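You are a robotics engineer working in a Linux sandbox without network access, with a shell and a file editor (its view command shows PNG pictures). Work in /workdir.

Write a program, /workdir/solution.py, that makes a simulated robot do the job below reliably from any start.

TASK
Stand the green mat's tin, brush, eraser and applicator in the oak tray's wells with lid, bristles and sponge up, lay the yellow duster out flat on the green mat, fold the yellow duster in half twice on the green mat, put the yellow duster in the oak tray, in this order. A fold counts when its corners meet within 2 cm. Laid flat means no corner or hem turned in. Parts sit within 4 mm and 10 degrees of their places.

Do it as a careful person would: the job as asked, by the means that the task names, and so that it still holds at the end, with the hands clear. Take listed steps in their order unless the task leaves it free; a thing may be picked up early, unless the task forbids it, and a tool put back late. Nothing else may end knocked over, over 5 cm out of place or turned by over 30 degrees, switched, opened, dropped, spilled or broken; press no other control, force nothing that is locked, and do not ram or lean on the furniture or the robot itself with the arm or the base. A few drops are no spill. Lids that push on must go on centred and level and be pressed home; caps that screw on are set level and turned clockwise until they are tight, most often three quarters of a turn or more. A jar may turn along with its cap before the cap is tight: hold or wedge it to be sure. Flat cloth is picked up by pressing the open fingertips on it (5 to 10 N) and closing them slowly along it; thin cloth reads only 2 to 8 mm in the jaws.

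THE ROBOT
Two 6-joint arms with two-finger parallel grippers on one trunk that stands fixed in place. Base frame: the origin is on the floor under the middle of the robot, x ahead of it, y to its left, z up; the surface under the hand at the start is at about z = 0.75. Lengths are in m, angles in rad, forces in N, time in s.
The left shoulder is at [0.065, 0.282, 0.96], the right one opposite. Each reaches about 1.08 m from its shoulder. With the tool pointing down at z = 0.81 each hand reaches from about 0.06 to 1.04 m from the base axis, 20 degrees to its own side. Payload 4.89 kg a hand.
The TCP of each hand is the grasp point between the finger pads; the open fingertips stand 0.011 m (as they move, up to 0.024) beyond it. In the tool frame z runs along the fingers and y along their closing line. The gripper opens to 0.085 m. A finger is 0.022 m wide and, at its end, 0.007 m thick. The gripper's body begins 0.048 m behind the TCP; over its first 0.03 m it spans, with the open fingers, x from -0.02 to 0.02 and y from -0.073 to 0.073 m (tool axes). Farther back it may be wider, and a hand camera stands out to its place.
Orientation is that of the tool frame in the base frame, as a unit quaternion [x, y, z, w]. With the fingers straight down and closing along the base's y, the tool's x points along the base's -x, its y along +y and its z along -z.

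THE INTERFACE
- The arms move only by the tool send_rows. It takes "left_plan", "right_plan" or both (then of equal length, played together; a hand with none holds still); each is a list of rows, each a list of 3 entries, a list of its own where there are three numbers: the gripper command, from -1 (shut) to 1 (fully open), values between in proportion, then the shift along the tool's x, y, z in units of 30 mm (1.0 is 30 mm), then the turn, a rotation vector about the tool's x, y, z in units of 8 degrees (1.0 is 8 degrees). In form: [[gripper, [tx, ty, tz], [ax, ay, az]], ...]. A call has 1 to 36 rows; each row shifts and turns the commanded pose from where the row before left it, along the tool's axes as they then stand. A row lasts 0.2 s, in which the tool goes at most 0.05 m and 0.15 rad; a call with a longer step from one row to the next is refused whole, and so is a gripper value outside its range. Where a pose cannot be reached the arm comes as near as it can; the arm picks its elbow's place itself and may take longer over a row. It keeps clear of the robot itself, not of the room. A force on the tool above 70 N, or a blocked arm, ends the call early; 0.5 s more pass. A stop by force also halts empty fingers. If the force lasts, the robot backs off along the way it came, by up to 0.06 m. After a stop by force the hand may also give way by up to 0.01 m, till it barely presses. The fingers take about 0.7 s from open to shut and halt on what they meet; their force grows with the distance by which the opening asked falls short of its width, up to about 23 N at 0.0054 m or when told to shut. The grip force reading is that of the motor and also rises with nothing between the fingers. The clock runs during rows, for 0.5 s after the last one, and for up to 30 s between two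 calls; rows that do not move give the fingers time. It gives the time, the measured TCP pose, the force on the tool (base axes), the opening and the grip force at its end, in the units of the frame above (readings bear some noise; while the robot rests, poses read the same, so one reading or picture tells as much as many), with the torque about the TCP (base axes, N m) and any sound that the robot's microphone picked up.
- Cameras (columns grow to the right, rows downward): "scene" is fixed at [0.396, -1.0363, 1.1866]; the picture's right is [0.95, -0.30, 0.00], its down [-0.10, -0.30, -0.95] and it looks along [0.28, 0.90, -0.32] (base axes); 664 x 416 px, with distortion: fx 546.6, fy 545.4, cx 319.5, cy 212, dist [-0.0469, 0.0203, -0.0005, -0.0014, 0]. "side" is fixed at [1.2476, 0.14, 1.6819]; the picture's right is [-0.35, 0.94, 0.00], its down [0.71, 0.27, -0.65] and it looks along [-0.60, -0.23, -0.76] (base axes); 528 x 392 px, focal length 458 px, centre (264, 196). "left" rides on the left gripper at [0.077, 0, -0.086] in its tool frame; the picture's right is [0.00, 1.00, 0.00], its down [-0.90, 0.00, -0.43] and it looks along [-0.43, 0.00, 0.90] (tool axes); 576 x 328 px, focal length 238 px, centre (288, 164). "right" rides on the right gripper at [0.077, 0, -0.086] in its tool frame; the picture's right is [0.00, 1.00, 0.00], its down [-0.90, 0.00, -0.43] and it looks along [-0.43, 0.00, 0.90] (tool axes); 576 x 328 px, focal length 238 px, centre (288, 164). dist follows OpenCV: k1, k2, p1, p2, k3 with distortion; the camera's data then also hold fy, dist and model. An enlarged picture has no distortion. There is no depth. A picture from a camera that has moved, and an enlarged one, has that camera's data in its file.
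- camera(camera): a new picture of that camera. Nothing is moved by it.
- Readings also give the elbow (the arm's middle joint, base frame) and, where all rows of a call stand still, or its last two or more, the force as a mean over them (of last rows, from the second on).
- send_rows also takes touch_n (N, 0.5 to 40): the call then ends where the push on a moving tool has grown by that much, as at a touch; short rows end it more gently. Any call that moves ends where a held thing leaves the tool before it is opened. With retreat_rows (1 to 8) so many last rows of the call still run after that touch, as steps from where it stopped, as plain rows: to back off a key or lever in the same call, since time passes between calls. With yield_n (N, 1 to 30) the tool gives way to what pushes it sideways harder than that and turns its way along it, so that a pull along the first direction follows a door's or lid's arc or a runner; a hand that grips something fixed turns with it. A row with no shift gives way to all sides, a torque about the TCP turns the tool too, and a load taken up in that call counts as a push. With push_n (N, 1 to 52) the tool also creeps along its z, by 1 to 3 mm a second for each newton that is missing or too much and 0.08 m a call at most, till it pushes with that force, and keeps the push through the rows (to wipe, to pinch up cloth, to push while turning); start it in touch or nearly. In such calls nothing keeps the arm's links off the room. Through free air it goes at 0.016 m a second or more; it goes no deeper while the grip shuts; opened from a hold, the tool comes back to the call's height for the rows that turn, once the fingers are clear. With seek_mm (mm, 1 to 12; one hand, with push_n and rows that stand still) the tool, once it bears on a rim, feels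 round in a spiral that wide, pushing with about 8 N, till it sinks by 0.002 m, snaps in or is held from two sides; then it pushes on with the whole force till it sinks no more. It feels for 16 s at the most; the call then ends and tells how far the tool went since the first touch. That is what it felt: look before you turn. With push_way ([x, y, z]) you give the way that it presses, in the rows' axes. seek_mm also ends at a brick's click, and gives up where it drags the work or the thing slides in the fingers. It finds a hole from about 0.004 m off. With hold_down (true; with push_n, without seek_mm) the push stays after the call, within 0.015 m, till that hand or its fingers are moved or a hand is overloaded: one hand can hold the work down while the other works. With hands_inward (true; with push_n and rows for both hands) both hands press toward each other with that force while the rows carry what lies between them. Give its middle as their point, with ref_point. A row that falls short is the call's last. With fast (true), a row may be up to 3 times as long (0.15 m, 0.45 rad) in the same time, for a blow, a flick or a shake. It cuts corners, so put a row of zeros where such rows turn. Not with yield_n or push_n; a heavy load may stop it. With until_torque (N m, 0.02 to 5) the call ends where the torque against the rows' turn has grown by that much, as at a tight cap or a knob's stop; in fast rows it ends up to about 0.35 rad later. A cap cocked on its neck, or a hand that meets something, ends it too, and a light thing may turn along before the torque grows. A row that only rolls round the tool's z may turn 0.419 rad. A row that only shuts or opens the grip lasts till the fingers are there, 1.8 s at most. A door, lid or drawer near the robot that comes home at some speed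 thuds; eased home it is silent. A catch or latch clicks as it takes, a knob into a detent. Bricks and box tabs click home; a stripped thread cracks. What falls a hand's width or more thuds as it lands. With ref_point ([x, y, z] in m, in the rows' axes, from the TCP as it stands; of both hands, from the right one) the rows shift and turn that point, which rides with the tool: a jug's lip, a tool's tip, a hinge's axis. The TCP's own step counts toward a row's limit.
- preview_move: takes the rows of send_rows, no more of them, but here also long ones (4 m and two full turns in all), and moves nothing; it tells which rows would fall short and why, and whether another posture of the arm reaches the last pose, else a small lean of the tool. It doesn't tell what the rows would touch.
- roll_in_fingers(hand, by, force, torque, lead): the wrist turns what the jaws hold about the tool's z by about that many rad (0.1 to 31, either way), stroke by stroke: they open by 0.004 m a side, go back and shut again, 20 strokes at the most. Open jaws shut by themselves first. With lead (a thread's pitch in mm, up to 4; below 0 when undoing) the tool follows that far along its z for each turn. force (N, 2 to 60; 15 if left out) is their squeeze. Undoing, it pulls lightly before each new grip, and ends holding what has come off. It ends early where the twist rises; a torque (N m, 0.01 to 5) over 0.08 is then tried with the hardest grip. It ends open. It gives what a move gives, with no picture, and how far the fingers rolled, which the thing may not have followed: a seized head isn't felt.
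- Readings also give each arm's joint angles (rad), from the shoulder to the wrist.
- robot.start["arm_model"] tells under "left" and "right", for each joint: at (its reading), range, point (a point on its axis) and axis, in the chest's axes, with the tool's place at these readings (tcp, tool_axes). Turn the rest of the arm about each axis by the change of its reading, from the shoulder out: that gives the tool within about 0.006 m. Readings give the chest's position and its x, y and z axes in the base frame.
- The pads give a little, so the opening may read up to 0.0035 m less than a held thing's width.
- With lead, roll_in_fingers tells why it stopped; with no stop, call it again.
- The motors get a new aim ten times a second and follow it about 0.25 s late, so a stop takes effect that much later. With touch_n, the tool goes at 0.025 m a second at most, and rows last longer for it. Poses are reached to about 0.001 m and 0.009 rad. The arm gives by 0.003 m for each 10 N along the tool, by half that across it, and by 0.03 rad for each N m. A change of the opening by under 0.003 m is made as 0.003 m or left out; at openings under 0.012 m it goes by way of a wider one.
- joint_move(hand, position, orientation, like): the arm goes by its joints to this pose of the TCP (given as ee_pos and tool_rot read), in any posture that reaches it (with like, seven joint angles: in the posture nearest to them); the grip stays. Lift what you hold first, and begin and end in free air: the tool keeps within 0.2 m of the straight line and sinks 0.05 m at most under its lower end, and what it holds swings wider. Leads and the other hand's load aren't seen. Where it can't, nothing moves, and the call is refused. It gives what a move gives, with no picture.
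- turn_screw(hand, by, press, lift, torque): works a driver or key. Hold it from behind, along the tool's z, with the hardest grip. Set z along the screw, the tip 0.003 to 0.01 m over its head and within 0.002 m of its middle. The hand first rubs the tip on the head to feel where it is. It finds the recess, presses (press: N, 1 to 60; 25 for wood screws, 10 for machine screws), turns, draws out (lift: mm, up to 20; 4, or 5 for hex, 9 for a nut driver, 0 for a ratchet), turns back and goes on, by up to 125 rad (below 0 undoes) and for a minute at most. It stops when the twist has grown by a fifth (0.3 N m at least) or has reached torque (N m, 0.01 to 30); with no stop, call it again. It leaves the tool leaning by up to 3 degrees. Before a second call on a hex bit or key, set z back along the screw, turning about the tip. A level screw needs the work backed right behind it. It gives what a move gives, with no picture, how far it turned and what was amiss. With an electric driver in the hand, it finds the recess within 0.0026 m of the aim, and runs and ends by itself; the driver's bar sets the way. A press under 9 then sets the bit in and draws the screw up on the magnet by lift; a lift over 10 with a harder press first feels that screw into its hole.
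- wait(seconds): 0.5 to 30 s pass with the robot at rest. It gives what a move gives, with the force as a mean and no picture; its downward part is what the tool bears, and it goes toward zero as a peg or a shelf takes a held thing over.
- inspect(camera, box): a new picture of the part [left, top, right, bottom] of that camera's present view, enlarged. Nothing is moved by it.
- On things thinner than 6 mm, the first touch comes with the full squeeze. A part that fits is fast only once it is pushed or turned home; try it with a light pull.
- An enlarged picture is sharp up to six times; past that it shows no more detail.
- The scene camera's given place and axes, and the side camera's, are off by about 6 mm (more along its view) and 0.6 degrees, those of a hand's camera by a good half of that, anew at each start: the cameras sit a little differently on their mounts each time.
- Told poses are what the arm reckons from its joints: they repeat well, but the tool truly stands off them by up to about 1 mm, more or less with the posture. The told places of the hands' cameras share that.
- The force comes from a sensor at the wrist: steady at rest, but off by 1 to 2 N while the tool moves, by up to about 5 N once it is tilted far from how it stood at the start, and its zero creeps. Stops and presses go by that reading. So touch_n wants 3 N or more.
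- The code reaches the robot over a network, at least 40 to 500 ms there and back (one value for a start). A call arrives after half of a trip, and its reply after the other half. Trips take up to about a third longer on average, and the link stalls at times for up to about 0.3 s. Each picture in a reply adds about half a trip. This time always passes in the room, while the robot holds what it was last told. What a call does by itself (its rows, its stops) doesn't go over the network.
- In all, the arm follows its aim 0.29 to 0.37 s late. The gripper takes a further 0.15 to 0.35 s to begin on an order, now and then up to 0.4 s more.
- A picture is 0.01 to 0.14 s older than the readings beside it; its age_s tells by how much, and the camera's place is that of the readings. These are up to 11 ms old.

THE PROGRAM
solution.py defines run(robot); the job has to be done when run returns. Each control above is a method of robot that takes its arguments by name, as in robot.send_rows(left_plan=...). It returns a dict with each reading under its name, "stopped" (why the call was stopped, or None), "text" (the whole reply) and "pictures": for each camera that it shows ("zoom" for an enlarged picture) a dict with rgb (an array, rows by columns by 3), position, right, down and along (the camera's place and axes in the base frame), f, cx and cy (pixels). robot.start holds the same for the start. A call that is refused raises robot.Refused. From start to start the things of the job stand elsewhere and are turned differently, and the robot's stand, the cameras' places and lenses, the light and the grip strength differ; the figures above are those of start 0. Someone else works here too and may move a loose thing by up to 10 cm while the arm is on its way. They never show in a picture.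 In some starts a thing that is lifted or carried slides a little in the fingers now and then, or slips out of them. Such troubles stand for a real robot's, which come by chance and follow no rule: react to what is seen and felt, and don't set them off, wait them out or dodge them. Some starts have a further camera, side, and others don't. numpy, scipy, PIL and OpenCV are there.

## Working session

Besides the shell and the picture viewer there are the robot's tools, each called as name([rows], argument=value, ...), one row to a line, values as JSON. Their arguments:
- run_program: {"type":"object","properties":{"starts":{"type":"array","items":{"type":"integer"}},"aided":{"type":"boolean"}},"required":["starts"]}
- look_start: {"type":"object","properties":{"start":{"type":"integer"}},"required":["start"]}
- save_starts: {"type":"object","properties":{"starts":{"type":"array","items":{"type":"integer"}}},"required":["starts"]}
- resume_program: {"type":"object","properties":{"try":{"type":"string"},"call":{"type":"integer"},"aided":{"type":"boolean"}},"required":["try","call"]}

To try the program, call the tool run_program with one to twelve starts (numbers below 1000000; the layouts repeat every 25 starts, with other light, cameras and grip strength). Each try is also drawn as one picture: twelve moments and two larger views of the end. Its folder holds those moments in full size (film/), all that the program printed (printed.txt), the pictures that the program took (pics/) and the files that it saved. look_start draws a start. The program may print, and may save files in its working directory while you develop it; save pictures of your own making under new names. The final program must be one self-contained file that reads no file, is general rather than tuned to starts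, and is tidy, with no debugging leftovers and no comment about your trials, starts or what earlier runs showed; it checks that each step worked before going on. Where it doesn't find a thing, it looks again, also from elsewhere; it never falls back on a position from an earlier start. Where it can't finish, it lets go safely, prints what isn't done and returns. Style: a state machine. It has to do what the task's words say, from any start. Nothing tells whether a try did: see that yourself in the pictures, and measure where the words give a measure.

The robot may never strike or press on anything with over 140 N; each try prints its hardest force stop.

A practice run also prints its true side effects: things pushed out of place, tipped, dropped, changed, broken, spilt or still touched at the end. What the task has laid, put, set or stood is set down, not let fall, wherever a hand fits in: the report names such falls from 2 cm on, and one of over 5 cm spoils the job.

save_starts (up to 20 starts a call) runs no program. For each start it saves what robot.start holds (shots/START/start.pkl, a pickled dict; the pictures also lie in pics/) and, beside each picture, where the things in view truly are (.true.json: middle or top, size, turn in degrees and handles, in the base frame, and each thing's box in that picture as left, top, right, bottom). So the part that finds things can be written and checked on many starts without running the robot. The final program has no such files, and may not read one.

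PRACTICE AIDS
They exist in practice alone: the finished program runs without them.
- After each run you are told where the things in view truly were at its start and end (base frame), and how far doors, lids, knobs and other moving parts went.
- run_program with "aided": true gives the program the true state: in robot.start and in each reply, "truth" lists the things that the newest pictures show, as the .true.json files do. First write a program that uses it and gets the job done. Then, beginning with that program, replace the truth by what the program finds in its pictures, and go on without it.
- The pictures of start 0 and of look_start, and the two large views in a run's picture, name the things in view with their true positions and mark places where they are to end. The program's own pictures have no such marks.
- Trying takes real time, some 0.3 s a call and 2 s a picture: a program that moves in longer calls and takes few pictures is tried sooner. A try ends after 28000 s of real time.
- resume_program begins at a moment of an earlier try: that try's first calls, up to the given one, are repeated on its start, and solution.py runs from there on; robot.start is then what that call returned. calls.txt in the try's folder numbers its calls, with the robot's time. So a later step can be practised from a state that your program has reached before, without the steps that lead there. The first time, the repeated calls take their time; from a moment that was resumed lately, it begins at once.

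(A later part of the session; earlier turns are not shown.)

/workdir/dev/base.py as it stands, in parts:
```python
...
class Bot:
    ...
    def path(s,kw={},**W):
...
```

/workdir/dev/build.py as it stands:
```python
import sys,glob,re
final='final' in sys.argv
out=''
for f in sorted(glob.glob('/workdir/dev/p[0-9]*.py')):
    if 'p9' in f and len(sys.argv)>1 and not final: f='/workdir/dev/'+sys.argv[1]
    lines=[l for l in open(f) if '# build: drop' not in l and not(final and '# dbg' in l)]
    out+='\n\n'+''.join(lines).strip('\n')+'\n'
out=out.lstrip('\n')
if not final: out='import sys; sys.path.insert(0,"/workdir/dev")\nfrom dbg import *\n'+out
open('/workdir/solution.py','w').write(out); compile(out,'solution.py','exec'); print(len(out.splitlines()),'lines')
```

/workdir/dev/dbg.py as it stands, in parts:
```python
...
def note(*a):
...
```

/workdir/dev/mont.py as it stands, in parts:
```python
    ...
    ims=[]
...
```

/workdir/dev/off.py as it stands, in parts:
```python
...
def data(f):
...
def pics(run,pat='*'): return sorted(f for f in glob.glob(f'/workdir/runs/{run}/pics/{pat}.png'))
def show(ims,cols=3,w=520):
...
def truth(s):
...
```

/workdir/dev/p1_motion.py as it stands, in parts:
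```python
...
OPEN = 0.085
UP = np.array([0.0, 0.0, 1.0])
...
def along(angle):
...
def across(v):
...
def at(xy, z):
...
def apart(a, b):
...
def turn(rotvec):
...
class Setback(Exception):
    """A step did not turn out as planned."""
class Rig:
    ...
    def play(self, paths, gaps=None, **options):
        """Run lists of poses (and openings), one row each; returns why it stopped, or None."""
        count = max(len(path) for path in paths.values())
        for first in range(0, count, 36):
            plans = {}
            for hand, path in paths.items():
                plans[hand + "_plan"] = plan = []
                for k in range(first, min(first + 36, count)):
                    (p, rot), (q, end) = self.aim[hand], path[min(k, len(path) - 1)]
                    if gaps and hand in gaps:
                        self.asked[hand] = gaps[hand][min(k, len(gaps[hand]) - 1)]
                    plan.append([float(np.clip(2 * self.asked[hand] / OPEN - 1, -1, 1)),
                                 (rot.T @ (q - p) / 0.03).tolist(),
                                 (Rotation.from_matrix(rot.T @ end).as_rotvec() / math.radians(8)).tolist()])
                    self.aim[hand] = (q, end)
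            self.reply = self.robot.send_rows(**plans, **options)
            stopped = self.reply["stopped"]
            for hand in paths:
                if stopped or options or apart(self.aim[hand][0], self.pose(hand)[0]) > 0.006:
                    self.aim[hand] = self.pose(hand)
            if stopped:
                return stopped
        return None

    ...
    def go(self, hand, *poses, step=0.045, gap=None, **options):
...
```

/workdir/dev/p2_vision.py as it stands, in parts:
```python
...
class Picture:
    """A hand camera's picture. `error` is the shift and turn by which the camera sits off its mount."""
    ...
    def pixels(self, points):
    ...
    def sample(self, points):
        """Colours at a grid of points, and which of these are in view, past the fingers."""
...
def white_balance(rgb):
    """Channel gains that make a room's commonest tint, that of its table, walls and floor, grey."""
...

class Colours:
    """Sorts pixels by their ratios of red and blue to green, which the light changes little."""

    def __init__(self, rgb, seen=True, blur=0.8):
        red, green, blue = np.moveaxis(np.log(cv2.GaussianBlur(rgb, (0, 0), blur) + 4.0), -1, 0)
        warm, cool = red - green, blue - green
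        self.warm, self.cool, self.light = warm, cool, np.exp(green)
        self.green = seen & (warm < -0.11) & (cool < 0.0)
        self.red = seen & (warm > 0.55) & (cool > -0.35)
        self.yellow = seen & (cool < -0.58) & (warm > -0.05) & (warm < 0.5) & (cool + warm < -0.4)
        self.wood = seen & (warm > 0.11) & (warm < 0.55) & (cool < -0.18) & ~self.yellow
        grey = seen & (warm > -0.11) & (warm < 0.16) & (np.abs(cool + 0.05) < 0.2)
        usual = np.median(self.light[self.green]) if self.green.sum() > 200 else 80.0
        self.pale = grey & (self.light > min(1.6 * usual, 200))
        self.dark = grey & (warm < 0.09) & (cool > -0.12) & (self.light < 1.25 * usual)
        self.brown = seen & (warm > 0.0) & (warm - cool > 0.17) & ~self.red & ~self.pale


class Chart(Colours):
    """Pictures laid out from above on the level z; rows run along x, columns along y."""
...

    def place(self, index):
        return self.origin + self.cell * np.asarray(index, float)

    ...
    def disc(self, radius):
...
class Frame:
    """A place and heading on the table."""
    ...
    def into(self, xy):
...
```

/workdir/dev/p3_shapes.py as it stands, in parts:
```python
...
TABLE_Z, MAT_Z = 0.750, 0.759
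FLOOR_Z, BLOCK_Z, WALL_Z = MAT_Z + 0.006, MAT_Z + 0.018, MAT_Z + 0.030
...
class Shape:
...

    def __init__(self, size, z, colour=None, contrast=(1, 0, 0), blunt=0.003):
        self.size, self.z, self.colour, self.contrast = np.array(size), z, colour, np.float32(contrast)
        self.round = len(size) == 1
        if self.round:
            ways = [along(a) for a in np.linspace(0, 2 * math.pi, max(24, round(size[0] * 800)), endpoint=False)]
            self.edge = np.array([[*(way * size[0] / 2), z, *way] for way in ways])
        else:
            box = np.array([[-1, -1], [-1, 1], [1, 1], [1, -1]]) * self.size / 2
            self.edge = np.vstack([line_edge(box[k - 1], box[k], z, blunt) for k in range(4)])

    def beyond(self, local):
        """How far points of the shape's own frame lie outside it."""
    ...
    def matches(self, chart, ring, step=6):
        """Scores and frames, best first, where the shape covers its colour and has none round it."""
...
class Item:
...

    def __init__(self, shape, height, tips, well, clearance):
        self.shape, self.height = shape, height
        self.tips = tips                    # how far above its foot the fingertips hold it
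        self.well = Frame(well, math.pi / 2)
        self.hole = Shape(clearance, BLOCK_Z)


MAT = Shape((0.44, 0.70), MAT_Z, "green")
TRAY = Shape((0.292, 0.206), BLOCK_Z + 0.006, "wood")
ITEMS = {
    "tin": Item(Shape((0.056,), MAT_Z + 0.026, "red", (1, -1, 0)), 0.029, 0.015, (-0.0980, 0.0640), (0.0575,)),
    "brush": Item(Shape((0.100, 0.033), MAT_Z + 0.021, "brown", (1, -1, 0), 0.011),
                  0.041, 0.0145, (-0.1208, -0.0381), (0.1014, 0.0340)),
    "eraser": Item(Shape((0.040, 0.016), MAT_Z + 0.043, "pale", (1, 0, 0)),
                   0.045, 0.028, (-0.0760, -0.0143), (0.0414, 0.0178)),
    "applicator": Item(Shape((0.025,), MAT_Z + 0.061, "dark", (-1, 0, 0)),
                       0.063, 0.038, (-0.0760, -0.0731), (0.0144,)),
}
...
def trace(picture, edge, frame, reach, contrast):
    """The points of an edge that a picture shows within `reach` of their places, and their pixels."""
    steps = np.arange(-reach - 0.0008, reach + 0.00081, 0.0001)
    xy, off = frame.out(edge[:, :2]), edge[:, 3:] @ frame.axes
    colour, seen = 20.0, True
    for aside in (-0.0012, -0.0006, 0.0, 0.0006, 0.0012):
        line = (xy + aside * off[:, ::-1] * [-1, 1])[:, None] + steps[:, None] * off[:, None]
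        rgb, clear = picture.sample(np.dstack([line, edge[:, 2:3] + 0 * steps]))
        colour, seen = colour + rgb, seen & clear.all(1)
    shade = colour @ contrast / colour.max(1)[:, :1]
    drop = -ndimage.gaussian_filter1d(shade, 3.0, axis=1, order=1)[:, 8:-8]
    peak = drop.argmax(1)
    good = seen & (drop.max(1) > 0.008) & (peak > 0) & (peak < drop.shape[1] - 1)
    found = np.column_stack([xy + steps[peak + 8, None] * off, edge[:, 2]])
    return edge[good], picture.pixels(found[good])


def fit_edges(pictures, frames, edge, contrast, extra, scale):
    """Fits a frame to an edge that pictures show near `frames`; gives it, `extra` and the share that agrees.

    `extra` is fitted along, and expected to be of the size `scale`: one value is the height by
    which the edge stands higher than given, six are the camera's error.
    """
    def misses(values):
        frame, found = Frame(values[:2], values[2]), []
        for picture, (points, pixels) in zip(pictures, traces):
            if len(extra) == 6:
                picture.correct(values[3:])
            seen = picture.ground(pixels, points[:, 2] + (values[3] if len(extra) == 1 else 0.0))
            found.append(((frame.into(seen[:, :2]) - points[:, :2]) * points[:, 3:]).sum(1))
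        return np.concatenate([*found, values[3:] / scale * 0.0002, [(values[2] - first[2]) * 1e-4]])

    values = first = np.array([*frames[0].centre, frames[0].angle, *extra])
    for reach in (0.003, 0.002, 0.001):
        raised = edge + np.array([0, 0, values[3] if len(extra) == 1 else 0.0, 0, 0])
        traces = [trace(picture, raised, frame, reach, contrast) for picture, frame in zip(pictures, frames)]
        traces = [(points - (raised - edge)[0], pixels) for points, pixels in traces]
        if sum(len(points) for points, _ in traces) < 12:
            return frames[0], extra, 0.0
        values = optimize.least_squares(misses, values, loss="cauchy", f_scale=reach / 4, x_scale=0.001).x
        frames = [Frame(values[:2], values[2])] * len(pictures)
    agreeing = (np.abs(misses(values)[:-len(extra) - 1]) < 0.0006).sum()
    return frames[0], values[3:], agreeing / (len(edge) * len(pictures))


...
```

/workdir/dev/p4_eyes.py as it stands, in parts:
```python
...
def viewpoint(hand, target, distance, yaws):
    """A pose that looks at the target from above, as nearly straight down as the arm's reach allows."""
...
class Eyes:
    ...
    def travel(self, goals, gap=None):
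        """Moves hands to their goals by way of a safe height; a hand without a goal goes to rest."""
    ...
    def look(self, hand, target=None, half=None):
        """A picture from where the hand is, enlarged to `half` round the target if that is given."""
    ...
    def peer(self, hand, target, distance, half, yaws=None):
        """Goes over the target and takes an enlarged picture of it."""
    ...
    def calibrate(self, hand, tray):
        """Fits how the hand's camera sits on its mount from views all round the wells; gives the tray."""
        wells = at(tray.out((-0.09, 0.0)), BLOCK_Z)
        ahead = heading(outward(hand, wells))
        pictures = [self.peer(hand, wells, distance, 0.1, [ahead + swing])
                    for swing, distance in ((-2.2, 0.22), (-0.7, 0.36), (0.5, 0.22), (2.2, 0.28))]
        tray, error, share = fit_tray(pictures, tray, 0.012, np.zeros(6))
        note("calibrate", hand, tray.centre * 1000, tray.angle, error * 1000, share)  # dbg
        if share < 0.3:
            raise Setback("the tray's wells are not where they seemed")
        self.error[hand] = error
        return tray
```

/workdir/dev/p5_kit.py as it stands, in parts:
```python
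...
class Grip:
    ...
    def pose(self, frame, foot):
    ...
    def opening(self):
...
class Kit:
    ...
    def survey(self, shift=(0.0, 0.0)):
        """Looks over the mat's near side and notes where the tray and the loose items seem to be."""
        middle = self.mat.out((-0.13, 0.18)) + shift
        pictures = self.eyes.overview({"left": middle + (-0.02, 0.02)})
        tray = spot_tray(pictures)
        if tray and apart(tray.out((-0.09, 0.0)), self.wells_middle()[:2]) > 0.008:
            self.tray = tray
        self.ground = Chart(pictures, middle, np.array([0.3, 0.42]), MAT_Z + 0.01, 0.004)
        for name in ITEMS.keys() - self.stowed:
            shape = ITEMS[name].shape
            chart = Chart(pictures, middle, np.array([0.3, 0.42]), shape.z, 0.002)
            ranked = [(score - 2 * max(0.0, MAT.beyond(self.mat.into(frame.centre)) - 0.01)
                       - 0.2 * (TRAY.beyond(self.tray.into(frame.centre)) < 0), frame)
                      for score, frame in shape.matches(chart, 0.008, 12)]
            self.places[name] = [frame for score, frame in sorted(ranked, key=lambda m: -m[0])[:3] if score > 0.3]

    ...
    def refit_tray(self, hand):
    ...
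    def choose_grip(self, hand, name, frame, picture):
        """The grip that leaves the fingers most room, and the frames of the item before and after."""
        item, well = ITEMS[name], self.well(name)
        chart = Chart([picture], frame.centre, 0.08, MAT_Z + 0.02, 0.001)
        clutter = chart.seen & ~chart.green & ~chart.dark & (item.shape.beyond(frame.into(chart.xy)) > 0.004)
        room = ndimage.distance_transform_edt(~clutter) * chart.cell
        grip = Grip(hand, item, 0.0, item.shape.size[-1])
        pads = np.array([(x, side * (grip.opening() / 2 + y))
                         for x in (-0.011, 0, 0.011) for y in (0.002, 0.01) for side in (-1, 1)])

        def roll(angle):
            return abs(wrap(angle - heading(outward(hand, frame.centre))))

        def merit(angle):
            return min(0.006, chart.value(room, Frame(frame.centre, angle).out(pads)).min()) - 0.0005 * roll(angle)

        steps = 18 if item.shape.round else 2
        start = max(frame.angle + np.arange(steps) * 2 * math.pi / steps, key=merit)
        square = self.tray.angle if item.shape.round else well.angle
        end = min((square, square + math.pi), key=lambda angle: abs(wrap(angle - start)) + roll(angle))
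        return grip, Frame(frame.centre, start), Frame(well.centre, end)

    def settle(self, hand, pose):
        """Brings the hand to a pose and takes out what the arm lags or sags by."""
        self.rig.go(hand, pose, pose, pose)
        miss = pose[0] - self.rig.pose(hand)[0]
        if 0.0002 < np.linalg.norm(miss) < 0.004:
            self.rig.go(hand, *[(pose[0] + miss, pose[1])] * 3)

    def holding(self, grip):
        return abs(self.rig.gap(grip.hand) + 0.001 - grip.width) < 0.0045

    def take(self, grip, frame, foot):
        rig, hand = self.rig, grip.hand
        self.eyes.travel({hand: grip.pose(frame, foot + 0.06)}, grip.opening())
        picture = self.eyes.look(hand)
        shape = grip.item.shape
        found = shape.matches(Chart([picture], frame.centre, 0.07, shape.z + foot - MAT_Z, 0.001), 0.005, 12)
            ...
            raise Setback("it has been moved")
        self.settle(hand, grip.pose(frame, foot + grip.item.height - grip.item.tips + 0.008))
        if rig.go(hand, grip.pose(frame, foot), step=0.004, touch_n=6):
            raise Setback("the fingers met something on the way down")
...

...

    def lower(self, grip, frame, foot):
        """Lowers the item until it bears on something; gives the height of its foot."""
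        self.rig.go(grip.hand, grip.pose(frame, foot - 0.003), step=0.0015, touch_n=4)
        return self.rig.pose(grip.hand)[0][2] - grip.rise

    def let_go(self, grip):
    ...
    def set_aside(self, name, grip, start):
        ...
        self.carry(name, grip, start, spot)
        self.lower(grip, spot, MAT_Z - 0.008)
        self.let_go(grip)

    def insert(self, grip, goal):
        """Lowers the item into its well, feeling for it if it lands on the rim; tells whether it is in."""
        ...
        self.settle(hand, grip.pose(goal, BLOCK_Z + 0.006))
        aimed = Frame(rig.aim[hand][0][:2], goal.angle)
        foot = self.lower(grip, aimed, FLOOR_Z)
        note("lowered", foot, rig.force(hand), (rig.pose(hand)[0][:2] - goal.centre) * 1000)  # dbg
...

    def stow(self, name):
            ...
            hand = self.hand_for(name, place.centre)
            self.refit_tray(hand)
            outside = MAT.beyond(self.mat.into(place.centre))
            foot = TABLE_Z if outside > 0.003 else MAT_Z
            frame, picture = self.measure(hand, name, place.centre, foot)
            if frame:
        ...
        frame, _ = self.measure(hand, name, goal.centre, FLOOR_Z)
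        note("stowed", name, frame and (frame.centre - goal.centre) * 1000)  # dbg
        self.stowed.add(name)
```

```bash
cd /workdir; grep -B3 -A8 "has been moved" runs/035_start4/notes.txt | cut -c1-150; echo; grep -B3 -A30 "has been moved" runs/035_start14/notes.txt | cut -c1-150; ls runs/035_start14/pics | grep png | tr '\n' ' '
```

```text
59 t=95 tray right [912.5 -74.45] 0.01704 0.5049
62 t=100 measure brush right 0.8974 [690.0 -64.11] -2.983 [1.584] 0.8788
65 t=104 before taking [[0.6117 [6 29]]]
65 t=104 SETBACK brush it has been moved
71 t=115 tray right [912.2 -74.31] 0.01717 0.522
74 t=120 measure brush right 0.9011 [701.1 -36.13] -1.458 [1.748] 0.8788
77 t=123 before taking [[0.6456 [-3 2]]]
81 t=130 took 0.0328 [-0.1 0.4 1]
82 t=134 carried 0.795 None 0.0328
85 t=138 lowered 0.7768 [0.1 -0.1 0.7] [0.1981 0.7749]
86 t=143 sought 0.7658 stopped in row 3 (right hand): it sank and bears again, or is held from two sides; the commanded pose is now the measured one [
91 t=151 stowed brush None

93 t=146 tray left [811.9 23.61] -0.009228 0.5829
96 t=149 measure eraser left 0.9267 [591.6 -27.4] -10.52 [1.018] 1
99 t=152 before taking [[0.7386 [-12 2]] [0.4283 [-3 -44]]]
99 t=152 SETBACK eraser it has been moved
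105 t=160 tray left [811.6 23.94] -0.009108 0.6
108 t=164 measure eraser left 0.9221 [591.7 -27.4] -10.48 [0.8643] 1
111 t=167 before taking [[0.7331 [-11 2]] [0.432 [-3 -44]]]
115 t=173 took 0.0147 [0.7 0.4 0.1]
116 t=176 carried 0.812 None 0.0147
119 t=182 lowered 0.7647 [0.7 0.1 0.8] [0.3079 -0.1336]
124 t=190 measure eraser left 0.9715 [735.4 9.442] -90.55 [0.8142] 1
124 t=190 stowed eraser [-0.1007 -0.8919]
130 t=199 tray left [811.7 23.68] -0.009212 0.5317
136 t=206 tray left [811.5 23.77] -0.008585 0.522
142 t=213 tray left [811.6 23.72] -0.008593 0.5098
145 t=216 SETBACK applicator it was not found
151 t=225 tray left [811.7 23.76] -0.008883 0.5171
157 t=232 tray left [811.5 23.64] -0.008859 0.5122
163 t=239 tray left [811.6 23.73] -0.009081 0.5317
166 t=242 SETBACK applicator it was not found
172 t=250 tray left [811.7 23.77] -0.009087 0.5171
178 t=258 tray left [811.4 23.92] -0.008302 0.5268
181 t=261 measure applicator left 0.7996 [591.8 -92.38] 0.01854 [-0.08912] 1
184 t=264 before taking [[0.8732 [-1 -1.388e-14]] [0.3474 [-24 21]]]
188 t=271 took 0.0243 [0.7 -0.5 0.7]
189 t=274 carried 0.812 None 0.0243
192 t=280 lowered 0.7622 [0.3 -0.6 0.3] [-0.07712 0.2484]
197 t=287 measure applicator left 0.8814 [734.8 -48.13] -0.01398 [-4.008] 1
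197 t=287 stowed applicator [0.04244 0.4184]
000_left.png 000_right.png 000_scene.png 000_side.png 003_left.png 004_right.png 008_left.png 012_zoom.png 015_zoom.png 019_zoom.png 023_zoom.png 027_zoom.png 030_zoom.png 034_left.png 049_left.png 053_zoom.png 056_zoom.png 060_left.png 076_zoom.png 080_left.png 084_zoom.png 087_zoom.png 091_left.png 106_zoom.png 110_left.png 113_zoom.png 117_zoom.png 120_left.png 124_left.png 127_zoom.png 130_zoom.png 134_left.png 149_zoom.png 152_left.png 156_zoom.png 159_zoom.png 162_zoom.png 166_zoom.png 169_zoom.png 172_zoom.png 176_left.png 179_zoom.png 182_zoom.png 185_zoom.png 189_zoom.png 192_zoom.png 195_zoom.png 199_left.png 202_zoom.png 205_zoom.png 208_zoom.png 212_zoom.png 215_left.png 229_zoom.png 233_left.png 
```

```bash
cd /workdir; python3 dev/mont.py 3 430 runs/035_start14/pics/{106_zoom,110_left,117_zoom,120_left,124_left,130_zoom,152_left,159_zoom,166_zoom}.png
```

```text
(no output)
```

View /tmp/m.png

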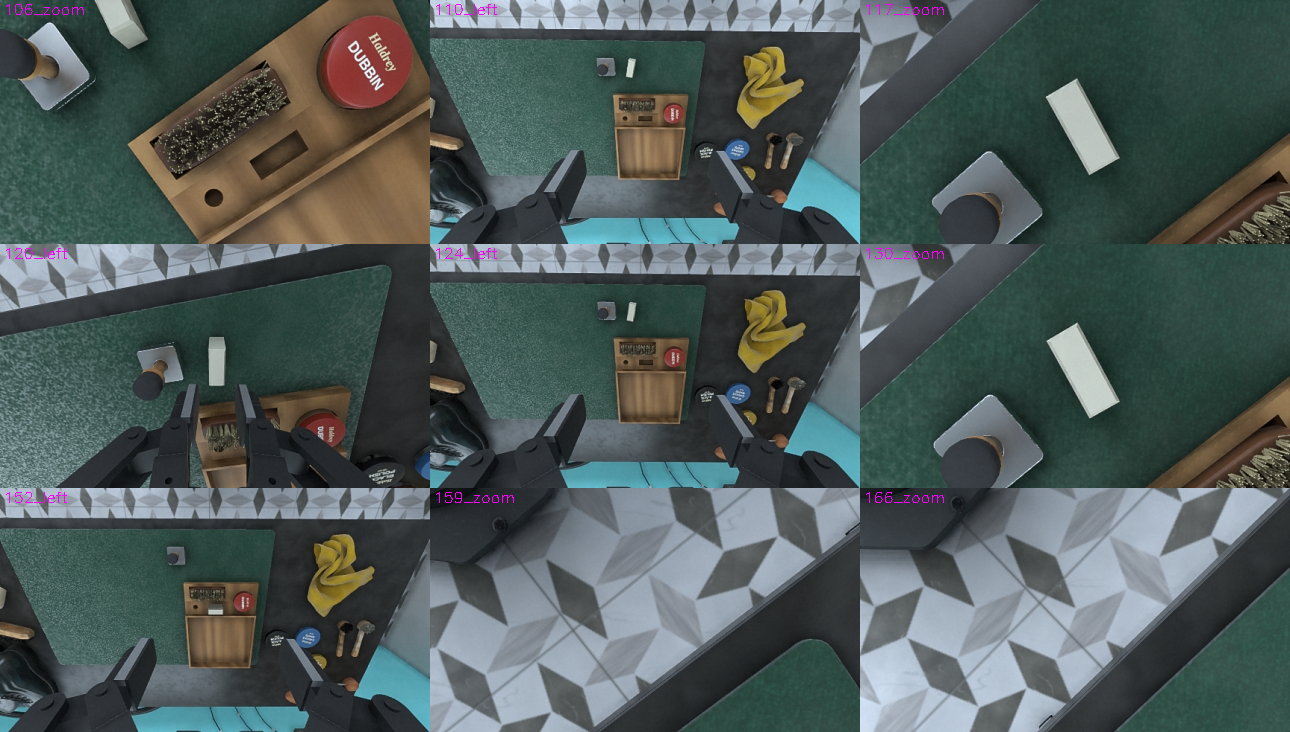

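```bash
cd /workdir
python3 - <<'E'
import re
def sub(f,a,b,n=1):
    s=open(f).read(); assert a in s,(f,a); open(f,'w').write(s.replace(a,b) if n==0 else s.replace(a,b,n))
sub('dev/p1_motion.py','if stopped or options or apart','if stopped or "push_n" in options or apart')
s=open('dev/p2_vision.py').read()
a=s.index('class Colours:'); b=s.index('    def place(')
s=s[:a]+'''class Chart:
    """Pictures laid out from above on the level z; rows run along x, columns along y.

    Its cells are sorted by their ratios of red and blue to green, which the light changes little.
    """

    def __init__(self, pictures, centre, half, z, cell):
        self.origin, self.cell, self.z = np.asarray(centre)[:2] - half, cell, z
        shape = np.round(2 * np.ones(2) * half / cell).astype(int) + 1
        self.xy = self.place(np.moveaxis(np.indices(shape), 0, -1))
        self.rgb, self.seen = np.zeros((*shape, 3), np.float32), np.zeros(shape, bool)
        for picture in pictures:
            rgb, seen = picture.sample(np.dstack([self.xy, np.full(shape, z)]))
            self.rgb[~self.seen] = rgb[~self.seen]
            self.seen |= seen
        red, green, blue = np.moveaxis(np.log(cv2.GaussianBlur(self.rgb, (0, 0), 0.8) + 4.0), -1, 0)
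        seen, warm, cool, light = self.seen, red - green, blue - green, np.exp(green)
        self.warm, self.cool, self.light = warm, cool, light
        self.green = seen & (warm < -0.11) & (cool < 0.0)
        self.red = seen & (warm > 0.55) & (cool > -0.35)
        self.yellow = seen & (cool < -0.58) & (warm > -0.05) & (warm < 0.5) & (cool + warm < -0.4)
        self.wood = seen & (warm > 0.11) & (warm < 0.55) & (cool < -0.18) & ~self.yellow
        self.grey = seen & (warm > -0.11) & (warm < 0.16) & (np.abs(cool + 0.03) < 0.2)
        usual = np.median(light[self.green]) if self.green.sum() > 200 else 80.0
        dim = cv2.GaussianBlur(light, (0, 0), 0.002 / cell) < 1.15 * usual
        darkest = cv2.erode(np.where(self.grey, cv2.blur(light, (3, 3)), 255), self.disc(0.012))
        self.pale = self.grey & (light > min(1.6 * usual, 200))
        self.black = self.grey & (light < 1.3 * darkest) & (light < 1.4 * usual)
        self.brown = seen & dim & (warm > 0.0) & (warm - cool > 0.17) & ~self.red
        self.bare = self.green | (self.grey & dim)

'''+s[b:]
open('dev/p2_vision.py','w').write(s)
f='dev/p3_shapes.py'
sub(f,'contrast=(1, 0, 0), blunt','contrast=None, blunt')
sub(f,'np.array(size), z, colour, np.float32(contrast)','np.array(size), z, colour, contrast')
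sub(f,'BLOCK_Z + 0.006, "wood")','BLOCK_Z + 0.006, "wood", (1, 0, 0))')
sub(f,'"brown", (1, -1, 0), 0.011','"brown", blunt=0.011')
sub(f,'MAT_Z + 0.061, "dark", (-1, 0, 0))','MAT_Z + 0.057, "black")')
sub(f,'0.063, 0.038, (-0.0760, -0.0731), (0.0144,))','0.063, 0.034, (-0.0760, -0.0731), (0.0144,), stand=0.004)')
sub(f,'well, clearance):\n        self.shape, self.height = shape, height','well, clearance, stand=0.0):\n        self.shape, self.height = shape, height\n        self.stand = stand                  # how far its holder raises it')
sub(f,'''    shade = colour @ contrast / colour.max(1)[:, :1]
    drop = -ndimage.gaussian_filter1d(shade, 3.0, axis=1, order=1)[:, 8:-8]
''','''    slope = ndimage.gaussian_filter1d(colour / colour.max(1)[:, None, :1], 3.0, axis=1, order=1)[:, 8:-8]
    drop = -slope @ contrast if contrast else np.linalg.norm(slope, axis=-1)
''')
sub(f,'''within `reach` of their places, and their pixels."""''','''within `reach` of their places, and their pixels.

    `contrast` weighs the colours that fall across the edge; without it, any change counts.
    """''')
f='dev/p4_eyes.py'
sub(f,'''        pictures = [self.peer(hand, wells, distance, 0.1, [ahead + swing])
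                    for swing, distance in ((-2.2, 0.22), (-0.7, 0.36), (0.5, 0.22), (2.2, 0.28))]
''','''        pictures = []
        for swing, distance, aside in ((-2.2, 0.22, 0), (0, 0.26, -0.13), (0, 0.26, 0.13), (1, 0.36, 0), (2.2, 0.22, 0)):
            spot = wells + at(across(along(ahead)), 0) * aside
            self.travel({hand: viewpoint(hand, spot, distance, [ahead + swing])}, OPEN)
            pictures.append(self.look(hand, wells, 0.1))
''')
f='dev/p5_kit.py'
sub(f,'chart.seen & ~chart.green & ~chart.dark &','chart.seen & ~chart.bare &')
s=open(f).read()
a=s.index('    def settle('); b=s.index('    def holding(')
s=s[:a]+s[b:]
s=s.replace('self.settle(hand,','rig.settle(hand,')
a=s.index('        self.eyes.travel({hand: grip.pose(frame, foot + 0.06)}'); b=s.index('        if rig.go(hand, grip.pose(frame, foot), step=0.004')
s=s[:a]+'''        shape, hover = grip.item.shape, grip.pose(frame, foot + grip.item.height - grip.item.tips + 0.012)
        self.eyes.travel({hand: hover}, grip.opening())
        rig.settle(hand, hover)
        picture = self.eyes.look(hand, at(frame.centre, shape.z), shape.size[0] / 2 + 0.01)
        edge = shape.edge + [0, 0, foot - MAT_Z, 0, 0]
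        seen, _, share = fit_edges([picture], [frame], edge, shape.contrast, [0.0], 0.002)
        note("before taking", (seen.centre - frame.centre) * 1000, share)  # dbg
        if share < 0.3 or apart(seen.centre, frame.centre) > 0.004:
            raise Setback("it has been moved")
'''+s[b:]
s=s.replace('''            outside = MAT.beyond(self.mat.into(place.centre))
            foot = TABLE_Z if outside > 0.003 else MAT_Z
''','''            outside = MAT.beyond(self.mat.into(place.centre))
            foot = (TABLE_Z if outside > 0.003 else MAT_Z) + ITEMS[name].stand
''')
s=s.replace('''            self.refit_tray(hand)
            outside''','''            if place is self.places[name][0] or hand not in self.calibrated:
                self.refit_tray(hand)
            outside''')
s=s.replace("score - 2 * max(0.0, MAT.beyond(self.mat.into(frame.centre)) - 0.01)","score - 5 * max(0.0, MAT.beyond(self.mat.into(frame.centre)) - 0.01)")
s=s.replace('''        note("stowed", name, frame and''','''        note("stowed", name, frame and''')
open(f,'w').write(s)
open('dev/p1_motion.py','a').write('''
    def settle(self, hand, pose):
        """Brings the hand to a pose and takes out what the arm sags by."""
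        self.go(hand, pose, pose, pose, pose)
        for _ in range(3):
            (p, rot), (asked, asked_rot) = self.pose(hand), self.aim[hand]
            miss, twist = pose[0] - p, Rotation.from_matrix(pose[1] @ rot.T).as_rotvec()
            note("   settle", miss * 1000, twist * 1000)  # dbg
            if not 1 < max(np.linalg.norm(miss) / 0.00025, np.linalg.norm(twist) / 0.003) < 25:
                return
            self.go(hand, *[(asked + 0.8 * miss, turn(0.8 * twist) @ asked_rot)] * 4)
''')
s=open(f).read()
s=s.replace('''        aimed = Frame(rig.aim[hand][0][:2], goal.angle)
        foot = self.lower(grip, aimed, FLOOR_Z)''','''        foot = self.lower(grip, FLOOR_Z - 0.003)''')
s=s.replace('''    def lower(self, grip, frame, foot):
        """Lowers the item until it bears on something; gives the height of its foot."""
        self.rig.go(grip.hand, grip.pose(frame, foot - 0.003), step=0.0015, touch_n=4)
        return self.rig.pose(grip.hand)[0][2] - grip.rise
''','''    def lower(self, grip, foot, step=0.0015, touch_n=4):
        """Lowers the hand until it bears on something; gives the height of the item's foot."""
        p, rot = self.rig.aim[grip.hand]
        drop = self.rig.pose(grip.hand)[0][2] - grip.rise - foot
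        self.rig.go(grip.hand, (p - drop * UP, rot), step=step, touch_n=touch_n)
        return self.rig.pose(grip.hand)[0][2] - grip.rise
''')
s=s.replace('self.lower(grip, spot, MAT_Z - 0.008)','self.lower(grip, MAT_Z - 0.01)')
s=s.replace('if rig.go(hand, grip.pose(frame, foot), step=0.004, touch_n=6):','if self.lower(grip, foot, 0.004, 6) > foot + 0.003:')
open(f,'w').write(s)
E
cat > /tmp/t4.py <<'E'
import sys; sys.path.insert(0,'/workdir/dev')
from dbg import *
from p3_shapes import *; from off import *
Z=np.zeros(6); ims=[]
for run,names in [('035_start14',['152_left','110_left','106_zoom','008_left']),('035_start6',None),('035_start1',None)]:
    s=int(run[9:]); T=truth(s); m=T['m']; b=white_balance(np.float32(data(pics(run,'000_left')[0])['rgb']))
    fs=[pics(run,n)[0] for n in names] if names else [pics(run,'*left')[2],pics(run,'*left')[-1]]
    for f in fs:
        p=Picture(data(f),Z,b); print(f[-25:])
        for name,item in ITEMS.items():
            c=np.array(T[KEYS[name]]['centre'][:2]); sh=item.shape
            ch=Chart([p],m+[-.13,.18],np.array([.2,.25]),sh.z,0.002)
            print('  ',name,[(round(s,2),((fr.centre-c)*1000).round().tolist()) for s,fr in sh.matches(ch,0.008,12)[:3]])
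        k=np.zeros_like(ch.rgb)
        for mm,c in ((ch.green,(0,160,0)),(ch.wood,(160,100,50)),(ch.brown,(90,40,10)),(ch.yellow,(255,255,0)),(ch.red,(255,0,0)),(ch.grey,(150,150,150)),(ch.black,(60,60,90)),(ch.pale,(255,255,255))): k[mm]=c
        ims.append(k)
show(ims,4,330)
E
python3 /tmp/t4.py
```

```text
start14/pics/152_left.png
   tin [(0.55, [145.0, -77.0])]
   brush [(0.51, [118.0, -62.0]), (0.51, [224.0, 64.0]), (0.43, [152.0, 66.0])]
   eraser [(0.97, [146.0, 37.0]), (0.63, [-94.0, 153.0]), (0.61, [-92.0, 201.0])]
   applicator [(0.86, [-2.0, 2.0]), (0.69, [-120.0, 14.0]), (0.66, [-118.0, 282.0])]
start14/pics/110_left.png
   tin [(0.53, [145.0, -77.0])]
   brush [(0.54, [120.0, -62.0]), (0.51, [222.0, 64.0]), (0.46, [190.0, -26.0])]
   eraser [(0.85, [-2.0, 1.0]), (0.65, [-94.0, 153.0]), (0.6, [-94.0, 15.0])]
   applicator [(0.89, [-2.0, 2.0]), (0.68, [-120.0, 14.0]), (0.67, [-118.0, 282.0])]
start14/pics/106_zoom.png
   tin [(0.63, [147.0, -75.0])]
   brush [(0.56, [126.0, -60.0]), (0.48, [188.0, -12.0])]
   eraser [(0.72, [10.0, -41.0]), (0.72, [12.0, -41.0]), (0.54, [10.0, 1.0])]
   applicator []
start14/pics/008_left.png
   tin [(0.7, [1.0, 1.0])]
   brush [(0.93, [134.0, -62.0]), (0.87, [0.0, 2.0]), (0.59, [188.0, -54.0])]
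   eraser [(0.85, [-2.0, 1.0]), (0.65, [-94.0, 155.0]), (0.61, [-96.0, -31.0])]
   applicator [(0.88, [0.0, 2.0]), (0.68, [-118.0, 16.0]), (0.66, [-118.0, 194.0])]
_start6/pics/008_left.png
   tin [(0.64, [-5.0, 3.0])]
   brush [(0.92, [73.0, -37.0]), (0.85, [-5.0, 3.0]), (0.53, [129.0, -29.0])]
   eraser [(0.87, [-4.0, 2.0]), (0.68, [-106.0, 224.0]), (0.66, [-106.0, 176.0])]
   applicator [(0.89, [-2.0, 4.0]), (0.67, [-124.0, 288.0]), (0.67, [-124.0, 198.0])]
_start6/pics/270_left.png
   tin [(0.51, [163.0, -47.0])]
   brush [(0.51, [59.0, -31.0]), (0.5, [61.0, 61.0]), (0.49, [159.0, 97.0])]
   eraser [(0.97, [138.0, 64.0]), (0.65, [-106.0, 176.0]), (0.63, [-106.0, 224.0])]
   applicator [(0.88, [-2.0, 2.0]), (0.68, [-124.0, 288.0]), (0.66, [-122.0, 18.0])]
_start1/pics/008_left.png
   tin [(0.63, [3.0, -1.0])]
   brush [(0.88, [0.0, -2.0]), (0.88, [2.0, -4.0]), (0.87, [124.0, -54.0])]
   eraser [(0.9, [3.0, -3.0]), (0.61, [-41.0, -17.0]), (0.61, [-39.0, 167.0])]
   applicator [(0.85, [2.0, -2.0]), (0.67, [-112.0, 190.0]), (0.66, [-114.0, 100.0])]
_start1/pics/150_left.png
   tin [(0.56, [111.0, -53.0])]
   brush [(0.52, [110.0, -52.0]), (0.49, [218.0, 76.0]), (0.44, [152.0, -80.0])]
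   eraser [(0.99, [201.0, 53.0]), (0.6, [-39.0, -19.0]), (0.6, [-41.0, 167.0])]
   applicator [(0.9, [152.0, 40.0]), (0.9, [152.0, 42.0]), (0.67, [-114.0, 278.0])]
```

View /tmp/m.png

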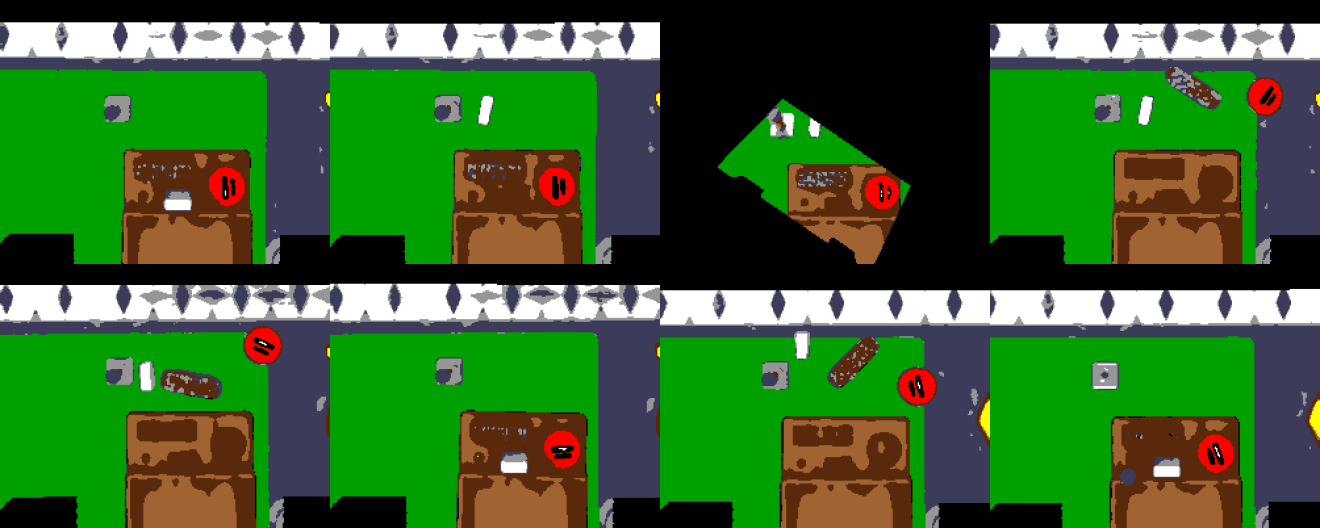

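```bash
cd /workdir; cat > /tmp/t5.py <<'E'
import sys; sys.path.insert(0,'/workdir/dev')
from dbg import *
from p3_shapes import *; from off import *
Z=np.zeros(6); ims=[]
for run,names in [('035_start14',['110_left','106_zoom','008_left','087_zoom']),('035_start6',None),('035_start1',None),('035_start19',None),('035_start4',None)]:
    s=int(run[9:]); T=truth(s); m=T['m']; b=white_balance(np.float32(data(pics(run,'000_left')[0])['rgb']))
    fs=[pics(run,n)[0] for n in names] if names else [pics(run,'*left')[2],pics(run,'*left')[-1]]
    for f in fs:
        p=Picture(data(f),Z,b)
        ch=Chart([p],m+[-.1,.2],np.array([.15,.2]),0.795,0.001)
        l=np.log(ch.rgb[...,1]+8)
        d=np.abs(l-cv2.medianBlur(l.astype(np.float32),5))
        d=np.abs(l-cv2.medianBlur((l*40).astype(np.uint8),9)/40-0.0125)
        r=cv2.medianBlur(np.clip(cv2.GaussianBlur(d,(0,0),1.5)*1000,0,255).astype(np.uint8),11)
        ims.append(np.dstack([r*1.5,r*1.5,(r>50)*255.]))
show(ims,4,330)
E
python3 /tmp/t5.py
```

```text
(no output)
```

View /tmp/m.png

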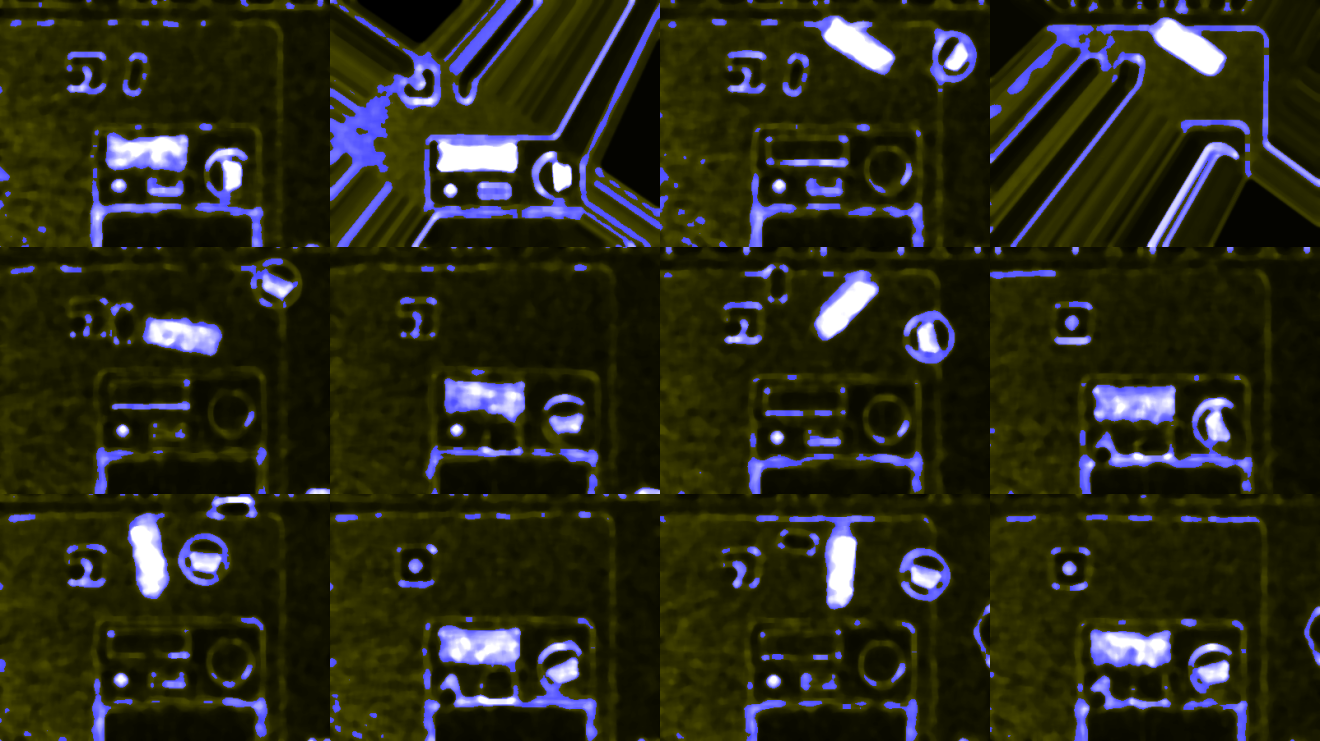

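```bash
cd /workdir; cat > dev/ed.py <<'E'
def sub(f,a,b,n=1):
    f='/workdir/dev/'+f; s=open(f).read(); assert a in s,(f,a); open(f,'w').write(s.replace(a,b) if n==0 else s.replace(a,b,n))
def cut(f,a,b,new=''):
    f='/workdir/dev/'+f; s=open(f).read(); i=s.index(a); j=s.index(b,i) if b else len(s); open(f,'w').write(s[:i]+new+s[j:])
E
cd dev; python3 - <<'E'
from ed import *
f='p2_vision.py'
sub(f,"        self.brown = seen & dim & (warm > 0.0) & (warm - cool > 0.17) & ~self.red\n","")
sub(f,"    def place(",'''    @property
    def bristly(self):
        level = np.uint8(40 * np.log(self.rgb[..., 1] + 8))
        window = 2 * round(0.0045 / self.cell) + 1
        rough = cv2.GaussianBlur(25 * np.float32(cv2.absdiff(level, cv2.medianBlur(level, window))), (0, 0), window / 6)
        return self.seen & (cv2.medianBlur(np.uint8(np.clip(rough, 0, 255)), window) > 45) & ~self.green & ~self.red

    def place(''')
f='p3_shapes.py'
sub(f,'"brown", blunt','"bristly", blunt')
sub(f,'for reach in (0.003, 0.002, 0.001)','for reach in (0.004, 0.003, 0.002, 0.001)')
E
cd ..; sed -i 's/,(ch.brown,(90,40,10))//; s/^        k=np.zeros_like/        k=np.zeros_like/' /tmp/t4.py; python3 /tmp/t4.py | grep -E "png|brush"; python3 dev/build.py
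```

```text
start14/pics/152_left.png
   brush [(0.51, [142.0, -62.0]), (0.43, [208.0, 40.0]), (0.37, [208.0, -86.0])]
start14/pics/110_left.png
   brush [(0.61, [140.0, -62.0]), (0.37, [174.0, 34.0]), (0.31, [216.0, -84.0])]
start14/pics/106_zoom.png
   brush [(0.59, [126.0, -60.0]), (0.35, [208.0, 16.0])]
start14/pics/008_left.png
   brush [(0.82, [-2.0, -0.0]), (0.31, [216.0, -84.0]), (0.31, [198.0, -26.0])]
_start6/pics/008_left.png
   brush [(0.77, [-3.0, 3.0]), (0.36, [155.0, -91.0])]
_start6/pics/270_left.png
   brush [(0.66, [75.0, -31.0]), (0.34, [139.0, 89.0]), (0.3, [155.0, -87.0])]
_start1/pics/008_left.png
   brush [(0.85, [2.0, -4.0]), (0.85, [2.0, -2.0]), (0.35, [184.0, -2.0])]
_start1/pics/150_left.png
   brush [(0.58, [120.0, -54.0]), (0.4, [190.0, -48.0]), (0.37, [194.0, 20.0])]
828 lines
```

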